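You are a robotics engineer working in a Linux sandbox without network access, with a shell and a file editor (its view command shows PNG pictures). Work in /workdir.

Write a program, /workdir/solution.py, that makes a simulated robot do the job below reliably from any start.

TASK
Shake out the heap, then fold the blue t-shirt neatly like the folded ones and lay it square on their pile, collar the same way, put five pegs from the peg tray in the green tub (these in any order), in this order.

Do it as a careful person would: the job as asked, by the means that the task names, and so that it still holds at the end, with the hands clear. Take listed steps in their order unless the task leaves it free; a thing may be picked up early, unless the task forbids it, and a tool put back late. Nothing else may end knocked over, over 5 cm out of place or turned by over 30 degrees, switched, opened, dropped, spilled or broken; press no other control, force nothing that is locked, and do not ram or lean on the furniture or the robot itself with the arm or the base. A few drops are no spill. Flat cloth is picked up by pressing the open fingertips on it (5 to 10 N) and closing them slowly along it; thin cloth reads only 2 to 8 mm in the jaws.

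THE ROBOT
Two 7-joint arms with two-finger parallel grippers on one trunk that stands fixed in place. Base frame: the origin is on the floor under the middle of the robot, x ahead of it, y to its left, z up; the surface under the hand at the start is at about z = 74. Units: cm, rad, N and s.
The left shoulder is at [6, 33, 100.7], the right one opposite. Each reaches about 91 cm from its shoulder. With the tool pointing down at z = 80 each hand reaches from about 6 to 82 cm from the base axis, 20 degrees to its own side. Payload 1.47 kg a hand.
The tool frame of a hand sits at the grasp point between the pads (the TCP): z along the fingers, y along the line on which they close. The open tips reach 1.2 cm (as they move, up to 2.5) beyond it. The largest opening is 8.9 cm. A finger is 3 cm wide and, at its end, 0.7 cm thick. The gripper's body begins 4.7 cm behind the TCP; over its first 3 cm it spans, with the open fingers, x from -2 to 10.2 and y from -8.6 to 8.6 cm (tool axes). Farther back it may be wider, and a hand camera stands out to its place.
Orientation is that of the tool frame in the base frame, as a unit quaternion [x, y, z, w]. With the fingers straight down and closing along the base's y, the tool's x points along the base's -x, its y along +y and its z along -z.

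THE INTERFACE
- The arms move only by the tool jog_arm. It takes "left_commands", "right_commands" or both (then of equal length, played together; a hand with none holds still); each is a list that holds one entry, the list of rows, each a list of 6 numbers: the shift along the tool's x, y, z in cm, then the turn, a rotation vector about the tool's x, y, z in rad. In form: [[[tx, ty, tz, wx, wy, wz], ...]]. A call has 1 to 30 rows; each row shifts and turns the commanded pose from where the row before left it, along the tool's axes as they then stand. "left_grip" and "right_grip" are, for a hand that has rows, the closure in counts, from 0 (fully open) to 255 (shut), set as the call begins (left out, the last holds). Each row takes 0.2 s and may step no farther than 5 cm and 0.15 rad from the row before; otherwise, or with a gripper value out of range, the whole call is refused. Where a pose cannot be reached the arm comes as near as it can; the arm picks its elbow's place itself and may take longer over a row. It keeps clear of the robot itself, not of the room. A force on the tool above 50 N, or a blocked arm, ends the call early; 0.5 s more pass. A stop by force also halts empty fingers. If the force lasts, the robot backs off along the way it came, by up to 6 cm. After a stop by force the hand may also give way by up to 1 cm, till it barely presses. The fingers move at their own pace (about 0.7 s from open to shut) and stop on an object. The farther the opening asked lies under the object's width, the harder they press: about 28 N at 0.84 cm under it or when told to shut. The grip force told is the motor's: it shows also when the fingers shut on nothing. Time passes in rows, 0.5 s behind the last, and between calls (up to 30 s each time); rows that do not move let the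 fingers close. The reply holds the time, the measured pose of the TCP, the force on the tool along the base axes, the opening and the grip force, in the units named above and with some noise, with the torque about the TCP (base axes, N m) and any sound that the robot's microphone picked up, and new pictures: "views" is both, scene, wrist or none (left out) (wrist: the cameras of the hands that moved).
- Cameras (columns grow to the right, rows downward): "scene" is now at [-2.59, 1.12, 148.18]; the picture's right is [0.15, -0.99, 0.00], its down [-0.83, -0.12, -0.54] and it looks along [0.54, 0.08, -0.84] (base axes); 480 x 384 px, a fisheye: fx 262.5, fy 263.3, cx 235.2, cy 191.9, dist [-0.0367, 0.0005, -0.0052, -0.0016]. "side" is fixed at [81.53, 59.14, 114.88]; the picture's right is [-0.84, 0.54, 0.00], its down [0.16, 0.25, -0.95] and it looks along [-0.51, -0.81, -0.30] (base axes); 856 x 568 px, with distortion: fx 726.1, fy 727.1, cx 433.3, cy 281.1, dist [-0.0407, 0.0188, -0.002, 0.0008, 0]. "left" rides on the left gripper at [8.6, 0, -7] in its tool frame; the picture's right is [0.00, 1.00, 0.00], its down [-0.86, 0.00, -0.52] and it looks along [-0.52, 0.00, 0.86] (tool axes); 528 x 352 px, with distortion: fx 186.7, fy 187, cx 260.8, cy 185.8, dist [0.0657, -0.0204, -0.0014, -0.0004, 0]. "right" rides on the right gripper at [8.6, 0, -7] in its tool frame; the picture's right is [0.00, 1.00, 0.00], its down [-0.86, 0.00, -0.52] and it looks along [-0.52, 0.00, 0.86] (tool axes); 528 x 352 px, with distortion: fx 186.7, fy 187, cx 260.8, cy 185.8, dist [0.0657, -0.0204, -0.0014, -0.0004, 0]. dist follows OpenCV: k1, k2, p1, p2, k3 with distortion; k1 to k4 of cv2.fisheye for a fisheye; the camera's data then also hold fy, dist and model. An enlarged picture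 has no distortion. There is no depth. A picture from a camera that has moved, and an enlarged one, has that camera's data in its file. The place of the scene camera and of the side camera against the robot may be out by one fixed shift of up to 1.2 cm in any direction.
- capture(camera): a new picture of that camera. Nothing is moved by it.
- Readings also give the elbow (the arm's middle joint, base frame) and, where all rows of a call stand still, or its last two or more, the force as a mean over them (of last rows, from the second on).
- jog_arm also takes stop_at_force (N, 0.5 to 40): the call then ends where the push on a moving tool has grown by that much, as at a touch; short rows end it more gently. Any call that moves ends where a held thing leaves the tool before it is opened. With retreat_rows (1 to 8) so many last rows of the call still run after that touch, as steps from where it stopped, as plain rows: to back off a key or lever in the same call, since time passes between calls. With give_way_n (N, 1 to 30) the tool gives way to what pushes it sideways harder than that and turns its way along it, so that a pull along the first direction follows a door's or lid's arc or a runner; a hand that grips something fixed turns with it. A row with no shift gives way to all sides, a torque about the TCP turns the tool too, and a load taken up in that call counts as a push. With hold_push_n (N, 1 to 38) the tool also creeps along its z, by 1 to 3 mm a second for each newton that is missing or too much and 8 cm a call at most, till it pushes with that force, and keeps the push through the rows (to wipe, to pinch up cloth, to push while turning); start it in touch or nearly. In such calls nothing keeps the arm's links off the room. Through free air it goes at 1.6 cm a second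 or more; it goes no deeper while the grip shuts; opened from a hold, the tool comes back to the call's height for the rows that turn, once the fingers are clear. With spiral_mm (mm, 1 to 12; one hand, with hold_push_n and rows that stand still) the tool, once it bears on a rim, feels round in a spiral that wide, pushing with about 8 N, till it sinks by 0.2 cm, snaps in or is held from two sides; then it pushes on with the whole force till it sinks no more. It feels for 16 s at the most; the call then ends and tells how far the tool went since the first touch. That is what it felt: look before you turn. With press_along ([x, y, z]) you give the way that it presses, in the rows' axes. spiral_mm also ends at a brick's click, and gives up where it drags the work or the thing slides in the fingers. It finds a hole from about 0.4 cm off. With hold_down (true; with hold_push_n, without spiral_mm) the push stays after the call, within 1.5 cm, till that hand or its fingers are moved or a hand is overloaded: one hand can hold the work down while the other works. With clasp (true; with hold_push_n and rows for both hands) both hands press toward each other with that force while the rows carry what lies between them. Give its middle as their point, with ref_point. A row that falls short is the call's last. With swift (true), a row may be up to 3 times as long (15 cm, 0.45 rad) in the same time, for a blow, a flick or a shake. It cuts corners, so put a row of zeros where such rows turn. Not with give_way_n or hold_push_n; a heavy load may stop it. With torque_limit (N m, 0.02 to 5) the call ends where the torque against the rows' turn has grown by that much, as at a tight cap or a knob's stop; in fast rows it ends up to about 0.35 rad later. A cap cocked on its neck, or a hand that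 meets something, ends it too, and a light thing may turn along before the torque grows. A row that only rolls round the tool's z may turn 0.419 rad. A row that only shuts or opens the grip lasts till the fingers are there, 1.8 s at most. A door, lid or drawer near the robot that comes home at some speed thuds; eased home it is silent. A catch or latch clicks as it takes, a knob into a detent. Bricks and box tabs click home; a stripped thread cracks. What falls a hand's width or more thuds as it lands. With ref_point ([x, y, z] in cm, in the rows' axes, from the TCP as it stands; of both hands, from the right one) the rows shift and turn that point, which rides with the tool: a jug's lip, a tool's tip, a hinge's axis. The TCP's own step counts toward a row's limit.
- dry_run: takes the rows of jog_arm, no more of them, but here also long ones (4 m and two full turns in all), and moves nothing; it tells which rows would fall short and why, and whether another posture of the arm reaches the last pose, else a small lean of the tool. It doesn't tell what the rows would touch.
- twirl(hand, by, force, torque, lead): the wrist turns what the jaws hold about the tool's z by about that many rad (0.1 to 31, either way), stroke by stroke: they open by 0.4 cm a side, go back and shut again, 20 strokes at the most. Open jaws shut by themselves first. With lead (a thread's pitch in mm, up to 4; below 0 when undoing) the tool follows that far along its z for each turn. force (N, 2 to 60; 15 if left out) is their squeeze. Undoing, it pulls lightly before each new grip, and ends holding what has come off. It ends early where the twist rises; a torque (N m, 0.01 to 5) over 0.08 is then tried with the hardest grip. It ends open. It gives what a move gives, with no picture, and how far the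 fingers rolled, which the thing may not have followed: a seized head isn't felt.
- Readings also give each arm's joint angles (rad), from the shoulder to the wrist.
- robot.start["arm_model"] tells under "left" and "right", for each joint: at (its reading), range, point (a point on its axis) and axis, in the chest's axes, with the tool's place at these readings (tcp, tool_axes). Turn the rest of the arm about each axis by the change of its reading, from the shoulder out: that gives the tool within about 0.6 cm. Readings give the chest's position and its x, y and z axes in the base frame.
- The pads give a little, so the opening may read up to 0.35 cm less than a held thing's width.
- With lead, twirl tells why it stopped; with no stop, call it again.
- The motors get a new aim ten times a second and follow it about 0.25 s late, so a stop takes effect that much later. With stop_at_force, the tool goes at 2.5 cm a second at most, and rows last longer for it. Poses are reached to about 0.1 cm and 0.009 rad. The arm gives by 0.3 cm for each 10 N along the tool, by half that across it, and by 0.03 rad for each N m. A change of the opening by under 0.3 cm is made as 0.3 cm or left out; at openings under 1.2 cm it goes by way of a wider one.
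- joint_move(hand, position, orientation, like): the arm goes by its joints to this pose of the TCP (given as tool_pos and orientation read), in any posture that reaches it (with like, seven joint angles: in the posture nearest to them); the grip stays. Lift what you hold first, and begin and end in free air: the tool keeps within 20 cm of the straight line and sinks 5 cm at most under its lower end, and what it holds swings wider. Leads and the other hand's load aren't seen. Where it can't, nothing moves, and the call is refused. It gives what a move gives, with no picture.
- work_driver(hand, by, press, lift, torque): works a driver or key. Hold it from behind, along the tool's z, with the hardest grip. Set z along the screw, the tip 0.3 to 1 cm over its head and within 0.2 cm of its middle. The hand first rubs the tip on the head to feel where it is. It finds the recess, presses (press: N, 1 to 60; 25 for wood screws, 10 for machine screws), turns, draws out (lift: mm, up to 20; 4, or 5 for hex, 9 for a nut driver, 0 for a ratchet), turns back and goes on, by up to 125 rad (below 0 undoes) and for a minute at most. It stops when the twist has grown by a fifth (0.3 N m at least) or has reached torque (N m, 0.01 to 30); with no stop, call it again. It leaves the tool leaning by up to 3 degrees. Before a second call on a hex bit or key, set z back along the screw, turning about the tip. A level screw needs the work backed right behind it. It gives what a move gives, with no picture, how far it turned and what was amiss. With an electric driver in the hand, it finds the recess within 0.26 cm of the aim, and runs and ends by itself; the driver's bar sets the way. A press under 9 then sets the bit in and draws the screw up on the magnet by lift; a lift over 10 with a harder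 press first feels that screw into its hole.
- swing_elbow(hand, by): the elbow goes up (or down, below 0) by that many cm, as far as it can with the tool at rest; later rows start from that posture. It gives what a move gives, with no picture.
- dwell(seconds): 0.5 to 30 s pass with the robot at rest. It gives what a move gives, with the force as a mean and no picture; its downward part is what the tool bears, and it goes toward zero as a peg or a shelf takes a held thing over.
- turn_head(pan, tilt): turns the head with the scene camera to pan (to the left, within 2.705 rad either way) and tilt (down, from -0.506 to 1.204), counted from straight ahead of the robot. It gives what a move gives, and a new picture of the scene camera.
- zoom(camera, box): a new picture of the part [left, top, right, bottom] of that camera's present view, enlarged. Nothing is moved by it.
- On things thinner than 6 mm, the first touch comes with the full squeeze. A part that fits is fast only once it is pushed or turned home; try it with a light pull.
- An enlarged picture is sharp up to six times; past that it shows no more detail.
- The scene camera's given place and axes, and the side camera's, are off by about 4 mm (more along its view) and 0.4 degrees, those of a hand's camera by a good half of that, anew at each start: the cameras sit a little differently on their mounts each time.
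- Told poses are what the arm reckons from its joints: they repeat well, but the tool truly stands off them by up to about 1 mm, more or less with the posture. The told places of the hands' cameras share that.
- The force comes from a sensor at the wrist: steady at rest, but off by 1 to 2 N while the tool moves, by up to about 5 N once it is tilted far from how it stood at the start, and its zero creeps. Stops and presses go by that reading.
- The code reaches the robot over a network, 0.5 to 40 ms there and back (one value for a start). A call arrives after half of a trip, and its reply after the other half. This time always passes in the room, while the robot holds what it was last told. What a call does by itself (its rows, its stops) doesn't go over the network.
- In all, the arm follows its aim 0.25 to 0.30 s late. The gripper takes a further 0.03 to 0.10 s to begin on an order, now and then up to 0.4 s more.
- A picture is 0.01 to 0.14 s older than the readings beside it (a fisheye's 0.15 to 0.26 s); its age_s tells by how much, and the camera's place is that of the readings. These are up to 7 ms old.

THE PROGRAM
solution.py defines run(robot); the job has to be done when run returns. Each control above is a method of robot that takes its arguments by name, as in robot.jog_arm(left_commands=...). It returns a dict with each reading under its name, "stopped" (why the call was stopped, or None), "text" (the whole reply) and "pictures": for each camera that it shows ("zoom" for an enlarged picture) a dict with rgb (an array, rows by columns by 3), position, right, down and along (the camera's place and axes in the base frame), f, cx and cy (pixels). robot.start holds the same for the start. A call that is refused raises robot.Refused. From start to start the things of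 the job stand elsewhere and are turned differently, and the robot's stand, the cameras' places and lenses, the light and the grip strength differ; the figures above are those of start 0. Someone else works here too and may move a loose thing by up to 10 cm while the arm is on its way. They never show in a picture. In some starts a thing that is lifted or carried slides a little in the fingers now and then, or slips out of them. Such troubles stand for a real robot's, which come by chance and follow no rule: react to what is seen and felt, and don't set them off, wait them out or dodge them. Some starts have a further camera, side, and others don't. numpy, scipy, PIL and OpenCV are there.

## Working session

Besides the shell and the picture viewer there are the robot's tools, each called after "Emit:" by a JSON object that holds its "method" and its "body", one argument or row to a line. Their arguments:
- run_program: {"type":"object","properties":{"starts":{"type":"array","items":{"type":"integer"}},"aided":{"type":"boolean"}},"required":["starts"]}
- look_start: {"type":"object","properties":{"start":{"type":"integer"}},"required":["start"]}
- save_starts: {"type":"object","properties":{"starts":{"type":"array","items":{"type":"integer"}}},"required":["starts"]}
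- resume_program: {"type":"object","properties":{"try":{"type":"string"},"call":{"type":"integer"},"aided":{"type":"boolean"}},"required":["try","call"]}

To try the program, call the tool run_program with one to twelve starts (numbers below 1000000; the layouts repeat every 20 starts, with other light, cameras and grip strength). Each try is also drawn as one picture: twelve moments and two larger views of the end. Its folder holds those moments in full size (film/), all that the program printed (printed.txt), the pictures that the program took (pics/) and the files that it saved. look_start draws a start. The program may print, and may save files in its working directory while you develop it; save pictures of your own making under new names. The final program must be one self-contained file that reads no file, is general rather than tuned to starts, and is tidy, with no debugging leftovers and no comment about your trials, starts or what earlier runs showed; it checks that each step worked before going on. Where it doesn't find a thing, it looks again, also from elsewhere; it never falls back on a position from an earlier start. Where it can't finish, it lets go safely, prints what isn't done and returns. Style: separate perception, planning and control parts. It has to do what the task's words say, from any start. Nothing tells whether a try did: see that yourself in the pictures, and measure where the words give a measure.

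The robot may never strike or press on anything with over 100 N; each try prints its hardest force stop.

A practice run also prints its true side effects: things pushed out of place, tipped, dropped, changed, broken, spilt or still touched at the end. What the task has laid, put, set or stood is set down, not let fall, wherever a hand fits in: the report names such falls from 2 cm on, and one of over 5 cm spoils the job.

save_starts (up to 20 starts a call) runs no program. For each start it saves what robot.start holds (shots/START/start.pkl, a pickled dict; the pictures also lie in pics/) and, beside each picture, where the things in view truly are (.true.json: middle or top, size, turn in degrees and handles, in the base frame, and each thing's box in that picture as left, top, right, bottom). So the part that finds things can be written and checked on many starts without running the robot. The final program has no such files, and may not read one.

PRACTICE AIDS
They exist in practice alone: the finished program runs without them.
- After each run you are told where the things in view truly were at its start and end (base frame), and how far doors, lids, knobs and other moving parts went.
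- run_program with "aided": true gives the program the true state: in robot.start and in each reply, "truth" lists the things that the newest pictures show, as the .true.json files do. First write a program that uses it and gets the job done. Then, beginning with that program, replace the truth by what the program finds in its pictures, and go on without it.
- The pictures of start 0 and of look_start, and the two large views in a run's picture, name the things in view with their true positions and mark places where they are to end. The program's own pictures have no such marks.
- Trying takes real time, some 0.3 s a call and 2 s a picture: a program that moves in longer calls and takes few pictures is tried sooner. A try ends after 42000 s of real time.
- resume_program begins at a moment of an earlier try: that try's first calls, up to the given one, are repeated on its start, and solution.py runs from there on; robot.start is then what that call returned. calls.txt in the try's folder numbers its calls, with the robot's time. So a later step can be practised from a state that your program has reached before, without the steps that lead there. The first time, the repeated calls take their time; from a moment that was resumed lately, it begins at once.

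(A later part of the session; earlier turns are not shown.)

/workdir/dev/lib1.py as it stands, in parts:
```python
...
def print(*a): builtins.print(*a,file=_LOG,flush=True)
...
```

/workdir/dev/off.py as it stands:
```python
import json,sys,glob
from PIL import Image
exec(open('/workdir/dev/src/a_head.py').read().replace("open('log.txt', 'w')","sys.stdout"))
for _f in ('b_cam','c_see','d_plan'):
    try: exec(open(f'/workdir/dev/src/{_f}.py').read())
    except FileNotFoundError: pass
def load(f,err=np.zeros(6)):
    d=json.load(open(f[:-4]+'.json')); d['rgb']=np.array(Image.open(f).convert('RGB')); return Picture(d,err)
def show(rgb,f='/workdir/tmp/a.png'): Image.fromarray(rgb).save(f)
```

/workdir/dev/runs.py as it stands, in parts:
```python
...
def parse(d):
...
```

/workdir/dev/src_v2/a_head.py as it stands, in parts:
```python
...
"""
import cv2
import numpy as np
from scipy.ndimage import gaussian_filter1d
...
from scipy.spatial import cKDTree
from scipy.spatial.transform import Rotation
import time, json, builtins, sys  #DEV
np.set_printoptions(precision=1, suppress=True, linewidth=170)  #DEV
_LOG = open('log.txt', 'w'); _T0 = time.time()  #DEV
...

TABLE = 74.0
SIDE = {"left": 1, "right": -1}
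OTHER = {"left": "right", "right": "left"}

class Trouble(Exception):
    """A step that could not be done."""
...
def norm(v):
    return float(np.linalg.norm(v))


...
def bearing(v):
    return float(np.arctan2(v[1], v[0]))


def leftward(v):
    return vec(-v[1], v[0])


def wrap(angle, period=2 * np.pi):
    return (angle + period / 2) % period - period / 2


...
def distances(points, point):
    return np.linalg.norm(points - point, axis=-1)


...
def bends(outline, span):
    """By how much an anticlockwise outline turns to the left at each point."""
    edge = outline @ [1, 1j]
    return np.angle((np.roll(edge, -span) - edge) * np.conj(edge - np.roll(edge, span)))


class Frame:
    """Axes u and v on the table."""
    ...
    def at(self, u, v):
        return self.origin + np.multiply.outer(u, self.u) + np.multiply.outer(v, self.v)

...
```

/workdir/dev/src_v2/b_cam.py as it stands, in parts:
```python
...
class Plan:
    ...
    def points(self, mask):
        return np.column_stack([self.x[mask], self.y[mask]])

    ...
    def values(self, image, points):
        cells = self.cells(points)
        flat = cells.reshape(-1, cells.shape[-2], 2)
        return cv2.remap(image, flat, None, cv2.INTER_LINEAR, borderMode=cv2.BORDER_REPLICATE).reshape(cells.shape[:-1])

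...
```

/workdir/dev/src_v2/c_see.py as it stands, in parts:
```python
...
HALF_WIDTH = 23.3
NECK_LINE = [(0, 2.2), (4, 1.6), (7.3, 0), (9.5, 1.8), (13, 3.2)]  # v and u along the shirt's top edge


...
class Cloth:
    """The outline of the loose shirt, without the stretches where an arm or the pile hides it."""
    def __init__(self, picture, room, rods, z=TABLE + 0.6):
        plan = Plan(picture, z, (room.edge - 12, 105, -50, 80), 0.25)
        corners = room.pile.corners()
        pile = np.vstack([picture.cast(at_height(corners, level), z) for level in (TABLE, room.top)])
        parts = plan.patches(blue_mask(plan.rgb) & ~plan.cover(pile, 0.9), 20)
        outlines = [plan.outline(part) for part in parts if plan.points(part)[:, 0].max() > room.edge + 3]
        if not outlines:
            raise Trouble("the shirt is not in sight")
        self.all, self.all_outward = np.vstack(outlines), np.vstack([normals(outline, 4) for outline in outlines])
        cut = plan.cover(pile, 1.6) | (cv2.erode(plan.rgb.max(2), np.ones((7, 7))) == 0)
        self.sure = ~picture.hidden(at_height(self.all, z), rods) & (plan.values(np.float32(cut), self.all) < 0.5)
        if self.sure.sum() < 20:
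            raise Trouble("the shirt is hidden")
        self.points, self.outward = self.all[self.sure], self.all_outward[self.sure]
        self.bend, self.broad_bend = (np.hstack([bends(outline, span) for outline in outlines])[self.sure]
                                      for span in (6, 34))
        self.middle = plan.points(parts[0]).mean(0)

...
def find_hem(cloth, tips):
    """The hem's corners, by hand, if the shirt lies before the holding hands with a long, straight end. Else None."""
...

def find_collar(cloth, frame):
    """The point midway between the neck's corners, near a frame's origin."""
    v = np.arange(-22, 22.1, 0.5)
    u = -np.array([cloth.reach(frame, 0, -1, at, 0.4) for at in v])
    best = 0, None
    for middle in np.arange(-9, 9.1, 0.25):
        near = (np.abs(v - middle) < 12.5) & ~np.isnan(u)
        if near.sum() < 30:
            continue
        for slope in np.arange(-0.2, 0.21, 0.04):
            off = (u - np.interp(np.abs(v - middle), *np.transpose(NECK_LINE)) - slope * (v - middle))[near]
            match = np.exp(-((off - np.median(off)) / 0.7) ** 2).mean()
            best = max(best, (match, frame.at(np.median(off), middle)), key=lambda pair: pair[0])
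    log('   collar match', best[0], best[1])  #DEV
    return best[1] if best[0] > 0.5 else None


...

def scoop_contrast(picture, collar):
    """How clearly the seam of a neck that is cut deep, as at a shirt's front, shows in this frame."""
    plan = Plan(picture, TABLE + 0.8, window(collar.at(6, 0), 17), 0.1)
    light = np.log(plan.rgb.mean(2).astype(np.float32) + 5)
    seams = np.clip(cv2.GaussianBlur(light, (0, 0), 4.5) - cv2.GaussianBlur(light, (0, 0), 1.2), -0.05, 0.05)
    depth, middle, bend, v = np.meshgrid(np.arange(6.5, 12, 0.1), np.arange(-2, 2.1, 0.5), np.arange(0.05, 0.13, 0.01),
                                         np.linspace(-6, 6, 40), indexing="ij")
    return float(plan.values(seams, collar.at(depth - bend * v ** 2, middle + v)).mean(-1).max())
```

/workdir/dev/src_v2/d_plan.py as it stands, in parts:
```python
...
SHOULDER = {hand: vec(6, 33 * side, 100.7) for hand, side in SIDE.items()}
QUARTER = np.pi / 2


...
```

View /workdir/tmp/a.png

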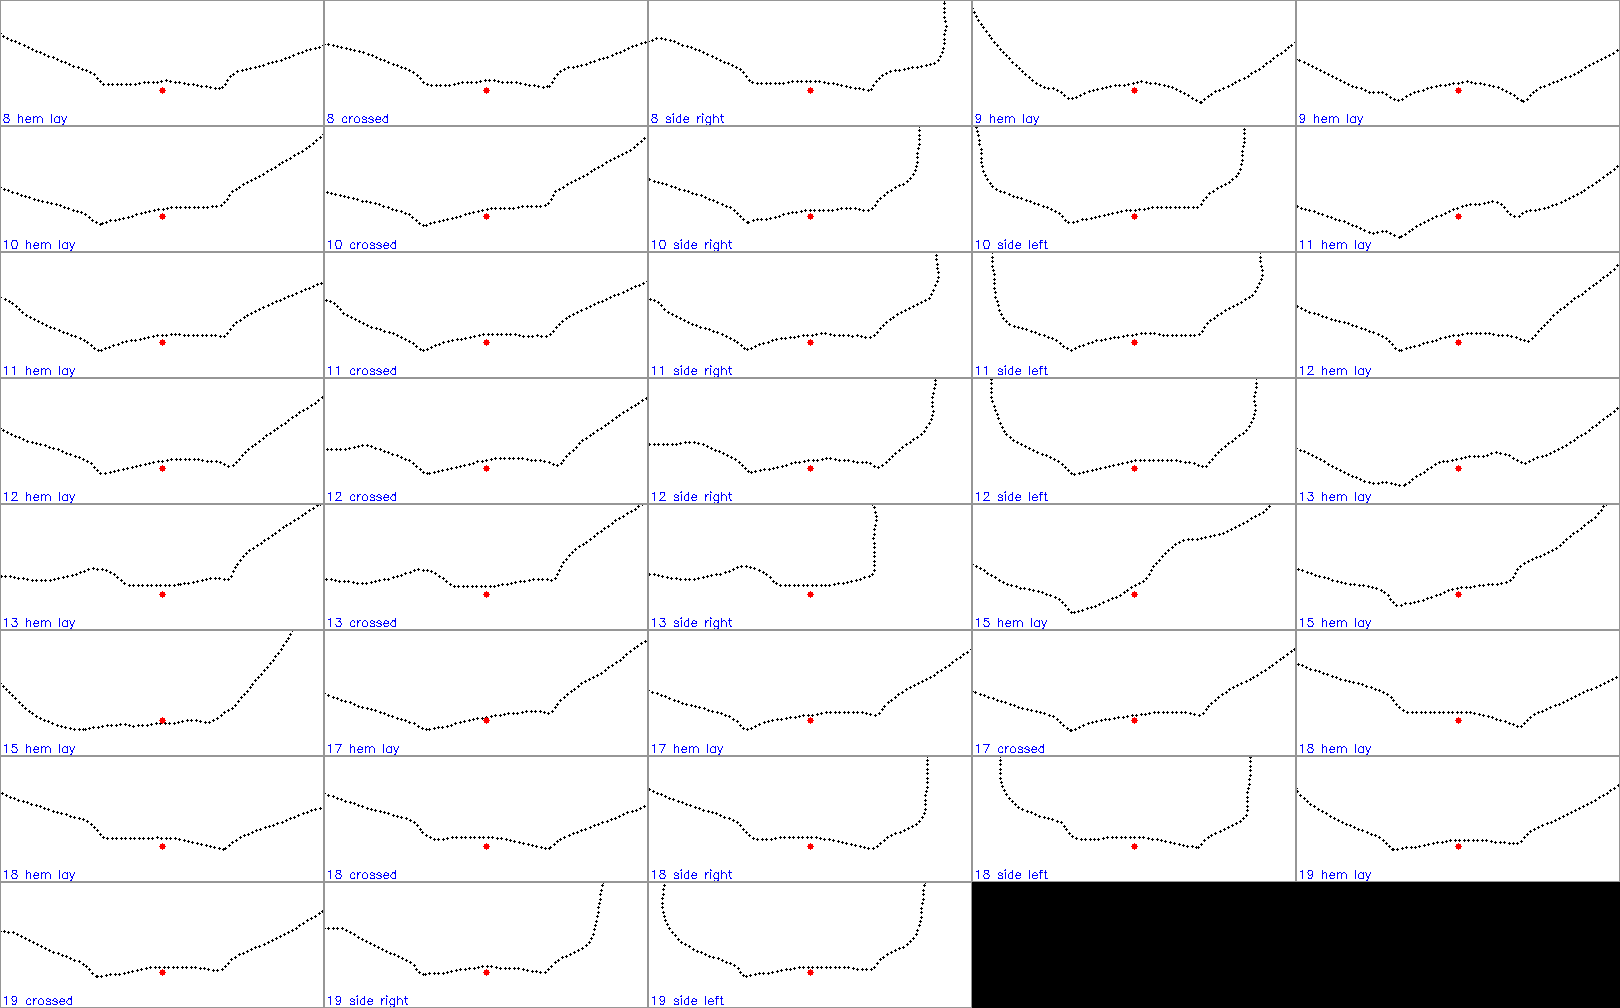

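```bash
cd /workdir && python3 - <<'EOF'
import re
p='dev/src/c_see.py'; s=open(p).read()
a=s.index('def find_collar'); b=s.index('def scoop_contrast')
s=s[:a]+'''def find_collar(cloth, frame, within):
    """The point midway between the neck's two corners, near a frame's origin. Else None."""
    sharp = (cloth.sharp_bend > 0.5) & (distances(cloth.points, frame.origin) < within + 8)
    corners = list(zip(cloth.points[sharp], cloth.sharp_bend[sharp]))
    best = 0, None
    for (left, one), (right, other) in permutations(corners, 2):
        neck = Frame((left + right) / 2, bearing(left - right) - QUARTER)
        if 12 < norm(left - right) < 16 and abs(wrap(neck.yaw - frame.yaw)) < 0.35 \\
                and norm(neck.origin - frame.origin) < within and one + other > best[0] \\
                and all(-3.5 < cloth.reach(neck, 0, -1, v) < 0.3 for v in (-2.5, 2.5)):
            best = one + other, neck.origin
    return best[1]


def find_body(cloth, lane):
    """The frame of a shirt whose upper part lies flat along a lane, by its neck and its sides. Else None."""
    collar = find_collar(cloth, lane, 11)
    log('   collar', collar)  #DEV
    if collar is None:
        return None
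    frame = Frame(collar, lane.yaw)
    left, right = (cloth.reach(frame, 1, side, 35, 3) for side in (1, -1))
    left = left if left > 0 else 2 * HALF_WIDTH - right
    body = Frame(collar, bearing(frame.at(35, (left - right) / 2) - collar))
    folded_in = any(0 < cloth.reach(body, 1, side, 15, 6) < 24 for side in (1, -1))
    log('   body', body, 'width', left + right, 'shoulders', [cloth.reach(body, 1, side, 15, 6) for side in (1, -1)])  #DEV
    return body if 43.5 < left + right < 51 and not folded_in and abs(body.yaw - lane.yaw) < 0.2 else None


def find_edge(cloth, frame, axis, sign, places):
    """A straight edge of the cloth: how far it lies along an axis at 0 on the other one, and its slope."""
    reach = np.array([cloth.reach(frame, axis, sign, at, 0.5) for at in places])
    seen = reach > (25 if axis == 0 else 8)
    if seen.sum() < 5:
        raise Trouble("an edge of the shirt is not in sight")
    slope, offset = theilslopes(reach[seen], places[seen], method="joint")[:2]
    return offset, slope


'''+s[b:]
s=s.replace('''        self.bend, self.broad_bend = (np.hstack([bends(outline, span) for outline in outlines])[self.sure]
                                      for span in (6, 34))''','''        self.sharp_bend, self.bend, self.broad_bend = (
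            np.hstack([bends(outline, span) for outline in outlines])[self.sure] for span in (3, 6, 34))''')
s=s.replace('''NECK_LINE = [(0, 2.2), (4, 1.6), (7.3, 0), (9.5, 1.8), (13, 3.2)]  # v and u along the shirt's top edge
''','')
s=s.replace("np.arange(6.5, 12, 0.1), np.arange(-2, 2.1, 0.5)","np.arange(5.5, 11, 0.1), np.arange(-2, 2.1, 0.5)")
open(p,'w').write(s)
p='dev/src/a_head.py'; s=open(p).read()
s=s.replace('import cv2\n','from itertools import permutations\n\nimport cv2\n',1).replace('from scipy.spatial.transform import Rotation\n','from scipy.spatial.transform import Rotation\nfrom scipy.stats import theilslopes\n')
s=s.replace('TABLE = 74.0\n','TABLE = 74.0\nQUARTER = np.pi / 2\n')
open(p,'w').write(s)
p='dev/src/d_plan.py'; s=open(p).read(); s=s.replace('QUARTER = np.pi / 2\n',''); open(p,'w').write(s)
EOF
cat > tmp/w6.py <<'EOF'
exec(open('/workdir/dev/off.py').read()); exec(open('/workdir/dev/runs.py').read())
log=lambda *a: None
for k in (8,9,10,11,12,13,15,16,17,18,19):
    zs,notes=parse(f'/workdir/runs/029_start{k}'); seen=set()
    for i,z in enumerate(zs):
        n=z['note']
        if not n or n['truth'] is None: continue
        if n['tag'] in('hem lay','crossed','side right','side left') and n['call'] not in seen and z['call']-n['call']<3:
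            seen.add(n['call']); pic=load(z['file'],z['err']); c=Cloth(pic,z['room'],[],TABLE+0.6)
            lane=Frame((z['room'].edge+3,n['truth'][4,1]+2),0.05)
            col=find_collar(c,lane,11); s=f"{k} {n['call']} {n['tag']:10} err {None if col is None else col-n['truth'][4,:2]}"
            if n['tag']=='hem lay':
                b=find_body(c,lane); s+=f' body {b}'
                if b and zs[i+1]['call']==z['call']+1: s+=f" scoop {scoop_contrast(load(zs[i+1]['file'],z['err']),b):.4f} front {n['truth'][0,1]<n['truth'][1,1]}"
            elif col is not None:
                o,sl=find_edge(c,Frame(col,0.05),0,1,np.arange(-20,21,2.)); s+=f' length {o:.1f} yaw {np.degrees(.05-sl):.1f}'
            print(s)
        if n['tag']=='laid' and n['call'] not in seen and z['call']-n['call']<3 and n['left'][0]>60:
            seen.add(n['call']); c=Cloth(load(z['file'],z['err']),z['room'],[],TABLE+0.6); tips={h:n[h][:2] for h in SIDE}
            held=np.mean(list(tips.values()),0)[0]; free=c.points[c.points[:,0]<held-12]
            if not len(free): continue
            cs={h:free[np.argmax(free@[-1,.9*sd])] for h,sd in SIDE.items()}; ac=cs['left']-cs['right']; w=norm(ac)
            end=Frame(cs['right'],bearing(leftward(ac))); bu=[c.reach(end,0,1,-v) for v in np.linspace(2,w-2,15)]
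            d=max(min(norm(x-t[:2]) for t in n['truth'][:2]) for x in cs.values())
            if find_hem(c,tips) or d<8: print(f"      HEM? {k} {n['call']} true_d {d:.1f} w {w:.1f} depth {held-max(x[0] for x in cs.values()):.1f} ang {bearing(ac)-QUARTER:.2f} bulge {np.nanmin(bu):.1f} {np.nanmax(bu):.1f}")
EOF
python3 tmp/w6.py; cat dev/arm.py | head -40; cat dev/fake.py
```

```text
      HEM? 8 83 true_d 2.0 w 44.9 depth 36.9 ang -0.08 bulge 0.4 1.9
8 100 hem lay    err [0.4 0. ] body <[31.   8.1] 3.2 > scoop 0.0061 front False
8 115 crossed    err [ 0.5 -0.1] length 35.6 yaw 4.5
8 132 side right err [ 0.4 -0.1] length 36.1 yaw 3.8
      HEM? 9 126 true_d 1.2 w 45.4 depth 33.2 ang -0.09 bulge 0.6 1.5
9 144 hem lay    err [-1.2 -0.3] body <[26.1 14.9] -1.1 >
9 155 hem lay    err [-1.2 -0.3] body <[26.6 14.7] -0.4 >
      HEM? 10 81 true_d 1.4 w 43.9 depth 35.7 ang -0.08 bulge -0.2 1.4
10 99 hem lay    err [0.1 0.1] body <[23.8  1.7] 10.9 > scoop 0.0072 front False
10 114 crossed    err [0.1 0.2] length 36.5 yaw 8.0
10 131 side right err [-0.   0.3] length 36.7 yaw 4.2
10 150 side left  err [0.1 0.1] length 36.5 yaw 2.3
      HEM? 11 86 true_d 1.5 w 44.6 depth 36.8 ang 0.03 bulge 0.5 1.4
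11 103 hem lay    err [-1.2  0.1] body <[27.7 -1.4] 1.3 > scoop 0.0333 front True
11 130 hem lay    err [-0.2  0. ] body <[29.8 -2. ] 5.1 > scoop 0.0068 front False
11 147 crossed    err [-0.1 -0.1] length 35.4 yaw 4.0
11 166 side right err [-0.1  0.1] length 35.6 yaw 3.0
11 183 side left  err [-0.  -0.1] length 35.8 yaw 2.3
      HEM? 12 83 true_d 1.0 w 44.0 depth 36.0 ang -0.08 bulge 0.5 2.5
12 101 hem lay    err [-0.4 -0.7] body <[27.6  9.8] 8.0 >
12 111 hem lay    err [-0.2 -0.6] body <[28.3  9.9] 7.5 > scoop 0.0065 front False
12 126 crossed    err [-0.2 -0.7] length 35.9 yaw 7.9
12 143 side right err [-0.2 -0.4] length 36.3 yaw 7.1
12 160 side left  err [-0.3 -0.7] length 36.4 yaw 7.2
      HEM? 13 133 true_d 1.5 w 45.5 depth 34.5 ang -0.04 bulge 0.7 1.6
13 151 hem lay    err [-0.7 -0.8] body <[30.7  2.6] 9.4 > scoop 0.0381 front True
13 180 hem lay    err None body None
13 195 crossed    err None
13 210 side right err None
      HEM? 15 88 true_d 1.5 w 44.2 depth 36.5 ang -0.11 bulge 0.5 2.8
15 106 hem lay    err None body None
15 116 hem lay    err [0.1 0.5] body <[26.9 10.2] 10.2 >
      HEM? 15 167 true_d 1.2 w 45.2 depth 36.8 ang -0.10 bulge 0.2 1.2
15 185 hem lay    err None body None
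      HEM? 16 162 true_d 29.5 w 45.9 depth 20.7 ang -0.24 bulge 0.1 5.4
16 181 hem lay    err None body None
      HEM? 17 102 true_d 1.9 w 43.9 depth 32.4 ang -0.08 bulge 0.8 3.0
17 120 hem lay    err [-0.2 -0.2] body <[20.4 11.3] 9.0 >
17 130 hem lay    err [-0.2 -0.2] body <[22.3 12.1] 7.7 > scoop 0.0062 front False
17 145 crossed    err [-0.3 -0.1] length 36.2 yaw 8.0
      HEM? 18 62 true_d 47.0 w 50.9 depth 17.0 ang 0.03 bulge -0.8 5.6
18 84 hem lay    err None body None
18 98 hem lay    err None body None
      HEM? 18 127 true_d 1.7 w 44.6 depth 37.7 ang -0.06 bulge 0.4 2.4
18 144 hem lay    err [ 0.2 -0.5] body <[23.1  8.8] -0.1 >
18 154 hem lay    err [ 0.3 -0.2] body <[24.5  8.9] -0.3 > scoop 0.0078 front False
18 169 crossed    err [ 0.3 -0.7] length 35.6 yaw -1.9
18 186 side right err [ 0.3 -0.4] length 36.2 yaw -1.5
18 201 side left  err [ 0.5 -0.1] length 35.9 yaw 0.8
      HEM? 19 84 true_d 1.9 w 45.5 depth 35.1 ang -0.08 bulge 0.7 2.2
19 102 hem lay    err [-0.1  0.3] body <[26.3  5.6] 4.5 > scoop 0.0067 front False
19 117 crossed    err [-0.1  0.2] length 35.7 yaw 3.5
19 134 side right err [-0.2  0.2] length 36.1 yaw 1.6
19 151 side left  err [-0.1  0.3] length 36.3 yaw 2.5
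import pickle
ST=pickle.load(open('/workdir/shots/13/start.pkl','rb'))
def chain(hand,angles):
    model=ST['arm_model'][hand]; spin,shift,pts=np.eye(3),vec(*ST['chest position']),[]
    for point,axis,change in zip(np.array(model['point']),np.array(model['axis']),np.array(angles)-model['at']):
        pts.append(spin@point+shift); own=turn(unit(axis)*change); shift,spin=shift+spin@(point-own@point),spin@own
    A=spin@np.transpose(model['tool_axes']); tcp=spin@model['tcp']+shift
    return np.array(pts+[tcp]),A
def dense(hand,angles):
    p,A=chain(hand,angles); P=np.vstack([np.linspace(a,b,15) for a,b in zip(p[1:-1],p[2:])]+[np.linspace(p[-1]-7*A[:,2],p[-1]+A@vec(6,0,-7),5)])
    return P
def ang(hand,g): return solve_arm(hand,ST['arm_model'][hand],ST['chest position'],g)
def clear(gl,gr,al=None,ar=None):
    L=dense('left',ang('left',gl) if al is None else al); R=dense('right',ang('right',gr) if ar is None else ar)
    d=np.linalg.norm(L[:,None]-R[None],axis=2); i,j=np.unravel_index(d.argmin(),d.shape)
    return round(float(d.min()),1),L[i],R[j]
# kinematic fake robot with painted pictures: only to catch typos / logic slips
import sys,pickle,os,inspect
os.chdir('/workdir/tmp'); sys.path.append('/workdir/tmp')
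exec(open('/workdir/solution.py').read().replace("open('log.txt', 'w')","sys.stdout"))
from matplotlib_free import inside
HP=[(2.2, 0), (1.6, 4), (0, 7.3), (1.8, 9.5), (6.3, 21), (17,33), (28, 28.7), (26.5, 23.3),(68, 23.3)]
PATTERN=resample(np.array([(u, -v) for u, v in HP] + HP[:0:-1]), 0.7)
class Fake:
    class Refused(Exception): pass
    def __init__(s,n):
        s.start=pickle.load(open(f'/workdir/shots/{n}/start.pkl','rb')); s.st={k:v for k,v in s.start.items() if k not in('pictures','truth')}
        s.P={h:[vec(*s.st[h+'_tool_pos']),Rotation.from_quat(s.st[h+'_orientation']).as_matrix()] for h in SIDE}
        s.pile=Box((52,56),0.05,(34,27)); s.tray=Box((52,56),0.05,(34,39)); s.pt=Box((55,-38),0.1,(15,21)); s.tub=Box((36,-40),0.1,(12,15))
        s.pegs=[Box(s.pt.at(0,8-4*i),0.1,(7.4,1.6)) for i in range(5)]
        s.cloth=Box((50,5),0.3,(26,22)).corners(); s.rows=0; s.lays=0; s.shirt=None; s.stacked=False
    def stack(s): return [f.function for f in inspect.stack()]
    def reply(s,pics={},stopped=None):
        for h in SIDE:
            s.st[h+'_tool_pos']=s.P[h][0].tolist(); s.st[h+'_orientation']=Rotation.from_matrix(s.P[h][1]).as_quat().tolist()
            s.st[h+'_elbow']=[5,45*SIDE[h],125]
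        sp=norm(s.tip('left')-s.tip('right')); ac=unit(s.tip('left')-s.tip('right')); S=s.stack()
        lim=46 if 'hang_by_hem' in S else 64 if 'stretch' in S else 60 if 'shake_open' in S else 41
        f=max(0,sp-lim)*0.8; s.st['left_force']=(-ac*f).tolist(); s.st['right_force']=(ac*f).tolist()
        s.st['clock']=round(s.st['clock'],1)
        return dict(s.st,pictures=pics,stopped=stopped,text='')
    def tip(s,h): return s.P[h][0]+TIP*s.P[h][1][:,2]
    def jog_arm(s,**a):
        S=s.stack(); stopped=None; n=set()
        assert set(a)<= {'left_commands','right_commands','left_grip','right_grip','stop_at_force','hold_push_n','press_along','swift','views'},a
        json.dumps(a)
        for h in SIDE:
            if h+'_grip' in a:
                assert h+'_commands' in a,('grip without rows',h); g=a[h+'_grip']; assert 0<=g<=255
                o=float(np.interp(g,[0,100,120,140,245,255],[8.87,5.4,4.75,4,0.1,0]))
                if o<1:
                    o=1.56 if 'move_peg' in S else 0.5 if 'slide_tray' in S else 0 if 'survey' in S else 0.5
                    if 'move_peg' in S: s.pegs.sort(key=lambda p:norm(p.origin-s.tip(h)[:2])); print('   FAKE peg off',s.pegs[0].local(s.tip(h)[:2])); s.pegs.pop(0)
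                s.st[h+'_opening']=o
            if h+'_commands' in a:
                rows=a[h+'_commands'][0]; n.add(len(rows)); assert 1<=len(rows)<=30
                for r in rows:
                    k=3 if a.get('swift') else 1
                    assert norm(r[:3])<=5*k and norm(r[3:])<=0.15*k,r
                    d=s.P[h][1]@vec(*r[:3]); s.P[h][0]=s.P[h][0]+d; s.P[h][1]=s.P[h][1]@turn(r[3:])
                    if 'slide_tray' in S and s.st[h+'_opening']<1: s.tray.origin+=d[:2]; s.pile.origin+=d[:2]
                    if 'survey' in S and s.tip(h)[2]<78.4: s.P[h][0][2]+=78.4-s.tip(h)[2]; stopped='force'; break
        assert len(n)==1; s.st['clock']+=0.2*n.pop()+0.5
        return s.reply(stopped=stopped)
    def joint_move(s,hand,position,orientation,like):
        s.P[hand]=[vec(*position),Rotation.from_quat(orientation).as_matrix()]; s.st[hand+'_joint angles']=like; s.st['clock']+=2.5
        return s.reply()
    def script(s):
        S=s.stack(); mid=(s.tip('left')+s.tip('right'))[:2]/2
        if 'take_far_end' in S or ('take_ends' in S and s.st['clock']>45): s.cloth=Box((50,8),0.1,(44,16)).corners()
        elif 'take_hem' in S:
            s.lays+=1
            s.cloth=Frame((104,10),np.pi).at(*PATTERN.T)
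            if s.lays<(6 if len(sys.argv)>1 else 2): s.cloth=np.array([(78,30),(78,-10),(55,-12),(38,0.)])
        elif 'lay_out' in S:
            yaw=wrap(bearing(s.tip('left')-s.tip('right'))-QUARTER); s.shirt=Frame(mid-48*heading(yaw),yaw); s.cloth=s.shirt.at(*PATTERN.T)
        elif 'change_hands' in S: s.cloth=Frame((52.8,59),-QUARTER).at(*PATTERN.T)
        elif 'turn_over' in S or 'see_folded' in S:
            p=PATTERN.copy(); s.n=getattr(s,'n',0)+1; p[:,0]=np.minimum(p[:,0],{1:38,2:34}.get(s.n,35.6))
            if 'turn_over' in S and 'fold_side' in S: s.folds=getattr(s,'folds',0)+1
            k=getattr(s,'folds',0)
            if k>0: p[:,1]=np.maximum(p[:,1],-13.9)
            if k>1: p[:,1]=np.minimum(p[:,1],13.9)
            s.cloth=s.shirt.at(*p.T)
        elif 'check_stack' in S: s.cloth=None
    def render(s,place,axes,f,w,h):
        s.script()
        X,Y=np.meshgrid(np.arange(w)-w/2,np.arange(h)-h/2); D=np.stack([X/f,Y/f,np.ones_like(X)],-1)@axes
        at=lambda z:(place+D*((z-place[2])/np.minimum(D[...,2:],-1e-3)))[...,:2]
        im=np.full((h,w,3),(200,200,200),np.uint8); im[at(74)[...,0]<24]=(90,90,90)
        for b,z,c in [(s.tray,75.2,(205,200,170)),(s.pt,75.2,(205,200,170))]: im[b.gap(at(z))<0]=c
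        if s.cloth is not None: im[inside(s.cloth,at(74.6))]=(50,80,150)
        for b,z,c in [(s.pile,78.1,(50,80,150)),(s.tub,80,(60,150,70))]+[(p,75.8,(220,120,40)) for p in s.pegs]: im[b.gap(at(z))<0]=c
        return dict(rgb=im,position=place.tolist(),right=axes[0].tolist(),down=axes[1].tolist(),along=axes[2].tolist(),f=f,cx=w/2,cy=h/2)
    def head(s):
        return vec(-2.6,1.1,148.2),(turn([0,0,0.15])@turn([0,0.8,0])@np.array([[0,-1,0],[0,0,-1],[1,0,0.]]).T).T
    def turn_head(s,pan,tilt): return s.reply({'scene':s.render(*s.head(),150,480,384)})
    def zoom(s,camera,box):
        assert box[2]>box[0] and box[3]>box[1]; p,A=s.head()
        d=unit(vec(((box[0]+box[2])/2-240)/150,((box[1]+box[3])/2-192)/150,1)@A); r=unit(np.cross(d,[0,0,1]))
        return s.reply({'zoom':s.render(p,np.array([r,np.cross(d,r),d]),150*560/max(box[2]-box[0],box[3]-box[1]),640,560)})
    def capture(s,camera):
        if camera=='side': raise s.Refused()
        if camera=='scene': return s.reply()
        p,R=s.P[camera]
        return s.reply({camera:s.render(p+R@vec(8.6,0,-7),np.array([[0,1,0],[-0.86,0,-0.52],[-0.52,0,0.86]])@R.T,187,528,352)})
exec(open('/workdir/dev/arm.py').read())
_move=Arms.move
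def _checked(self,*W,**k):
    for w in W:
        for h,g in w.items():
            a=ang(h,g); p,A=chain(h,a); pos,ax=tool_pose(h,g); R=np.array(ST['arm_model'][h]['range']); m=np.minimum(a-R[:,0],R[:,1]-a)
            if norm(p[-1]-pos)>0.3 or m.min()<0.15: print('   FAKE tight',h,g,round(norm(p[-1]-pos),1),'j',np.argmin(m)+1,round(m.min(),2))
        if len(w)==2 and clear(w['left'],w['right'])[0]<14: print('   FAKE close',w,clear(w['left'],w['right']))
    return _move(self,*W,**k)
if os.environ.get('CHECK'): Arms.move=_checked
F=Fake(13)
if len(sys.argv)>1:
    _c=[0.04]
    def scoop_contrast(*a): return _c.pop() if _c else 0.0
run(F); print('rows',F.st['clock'])
```

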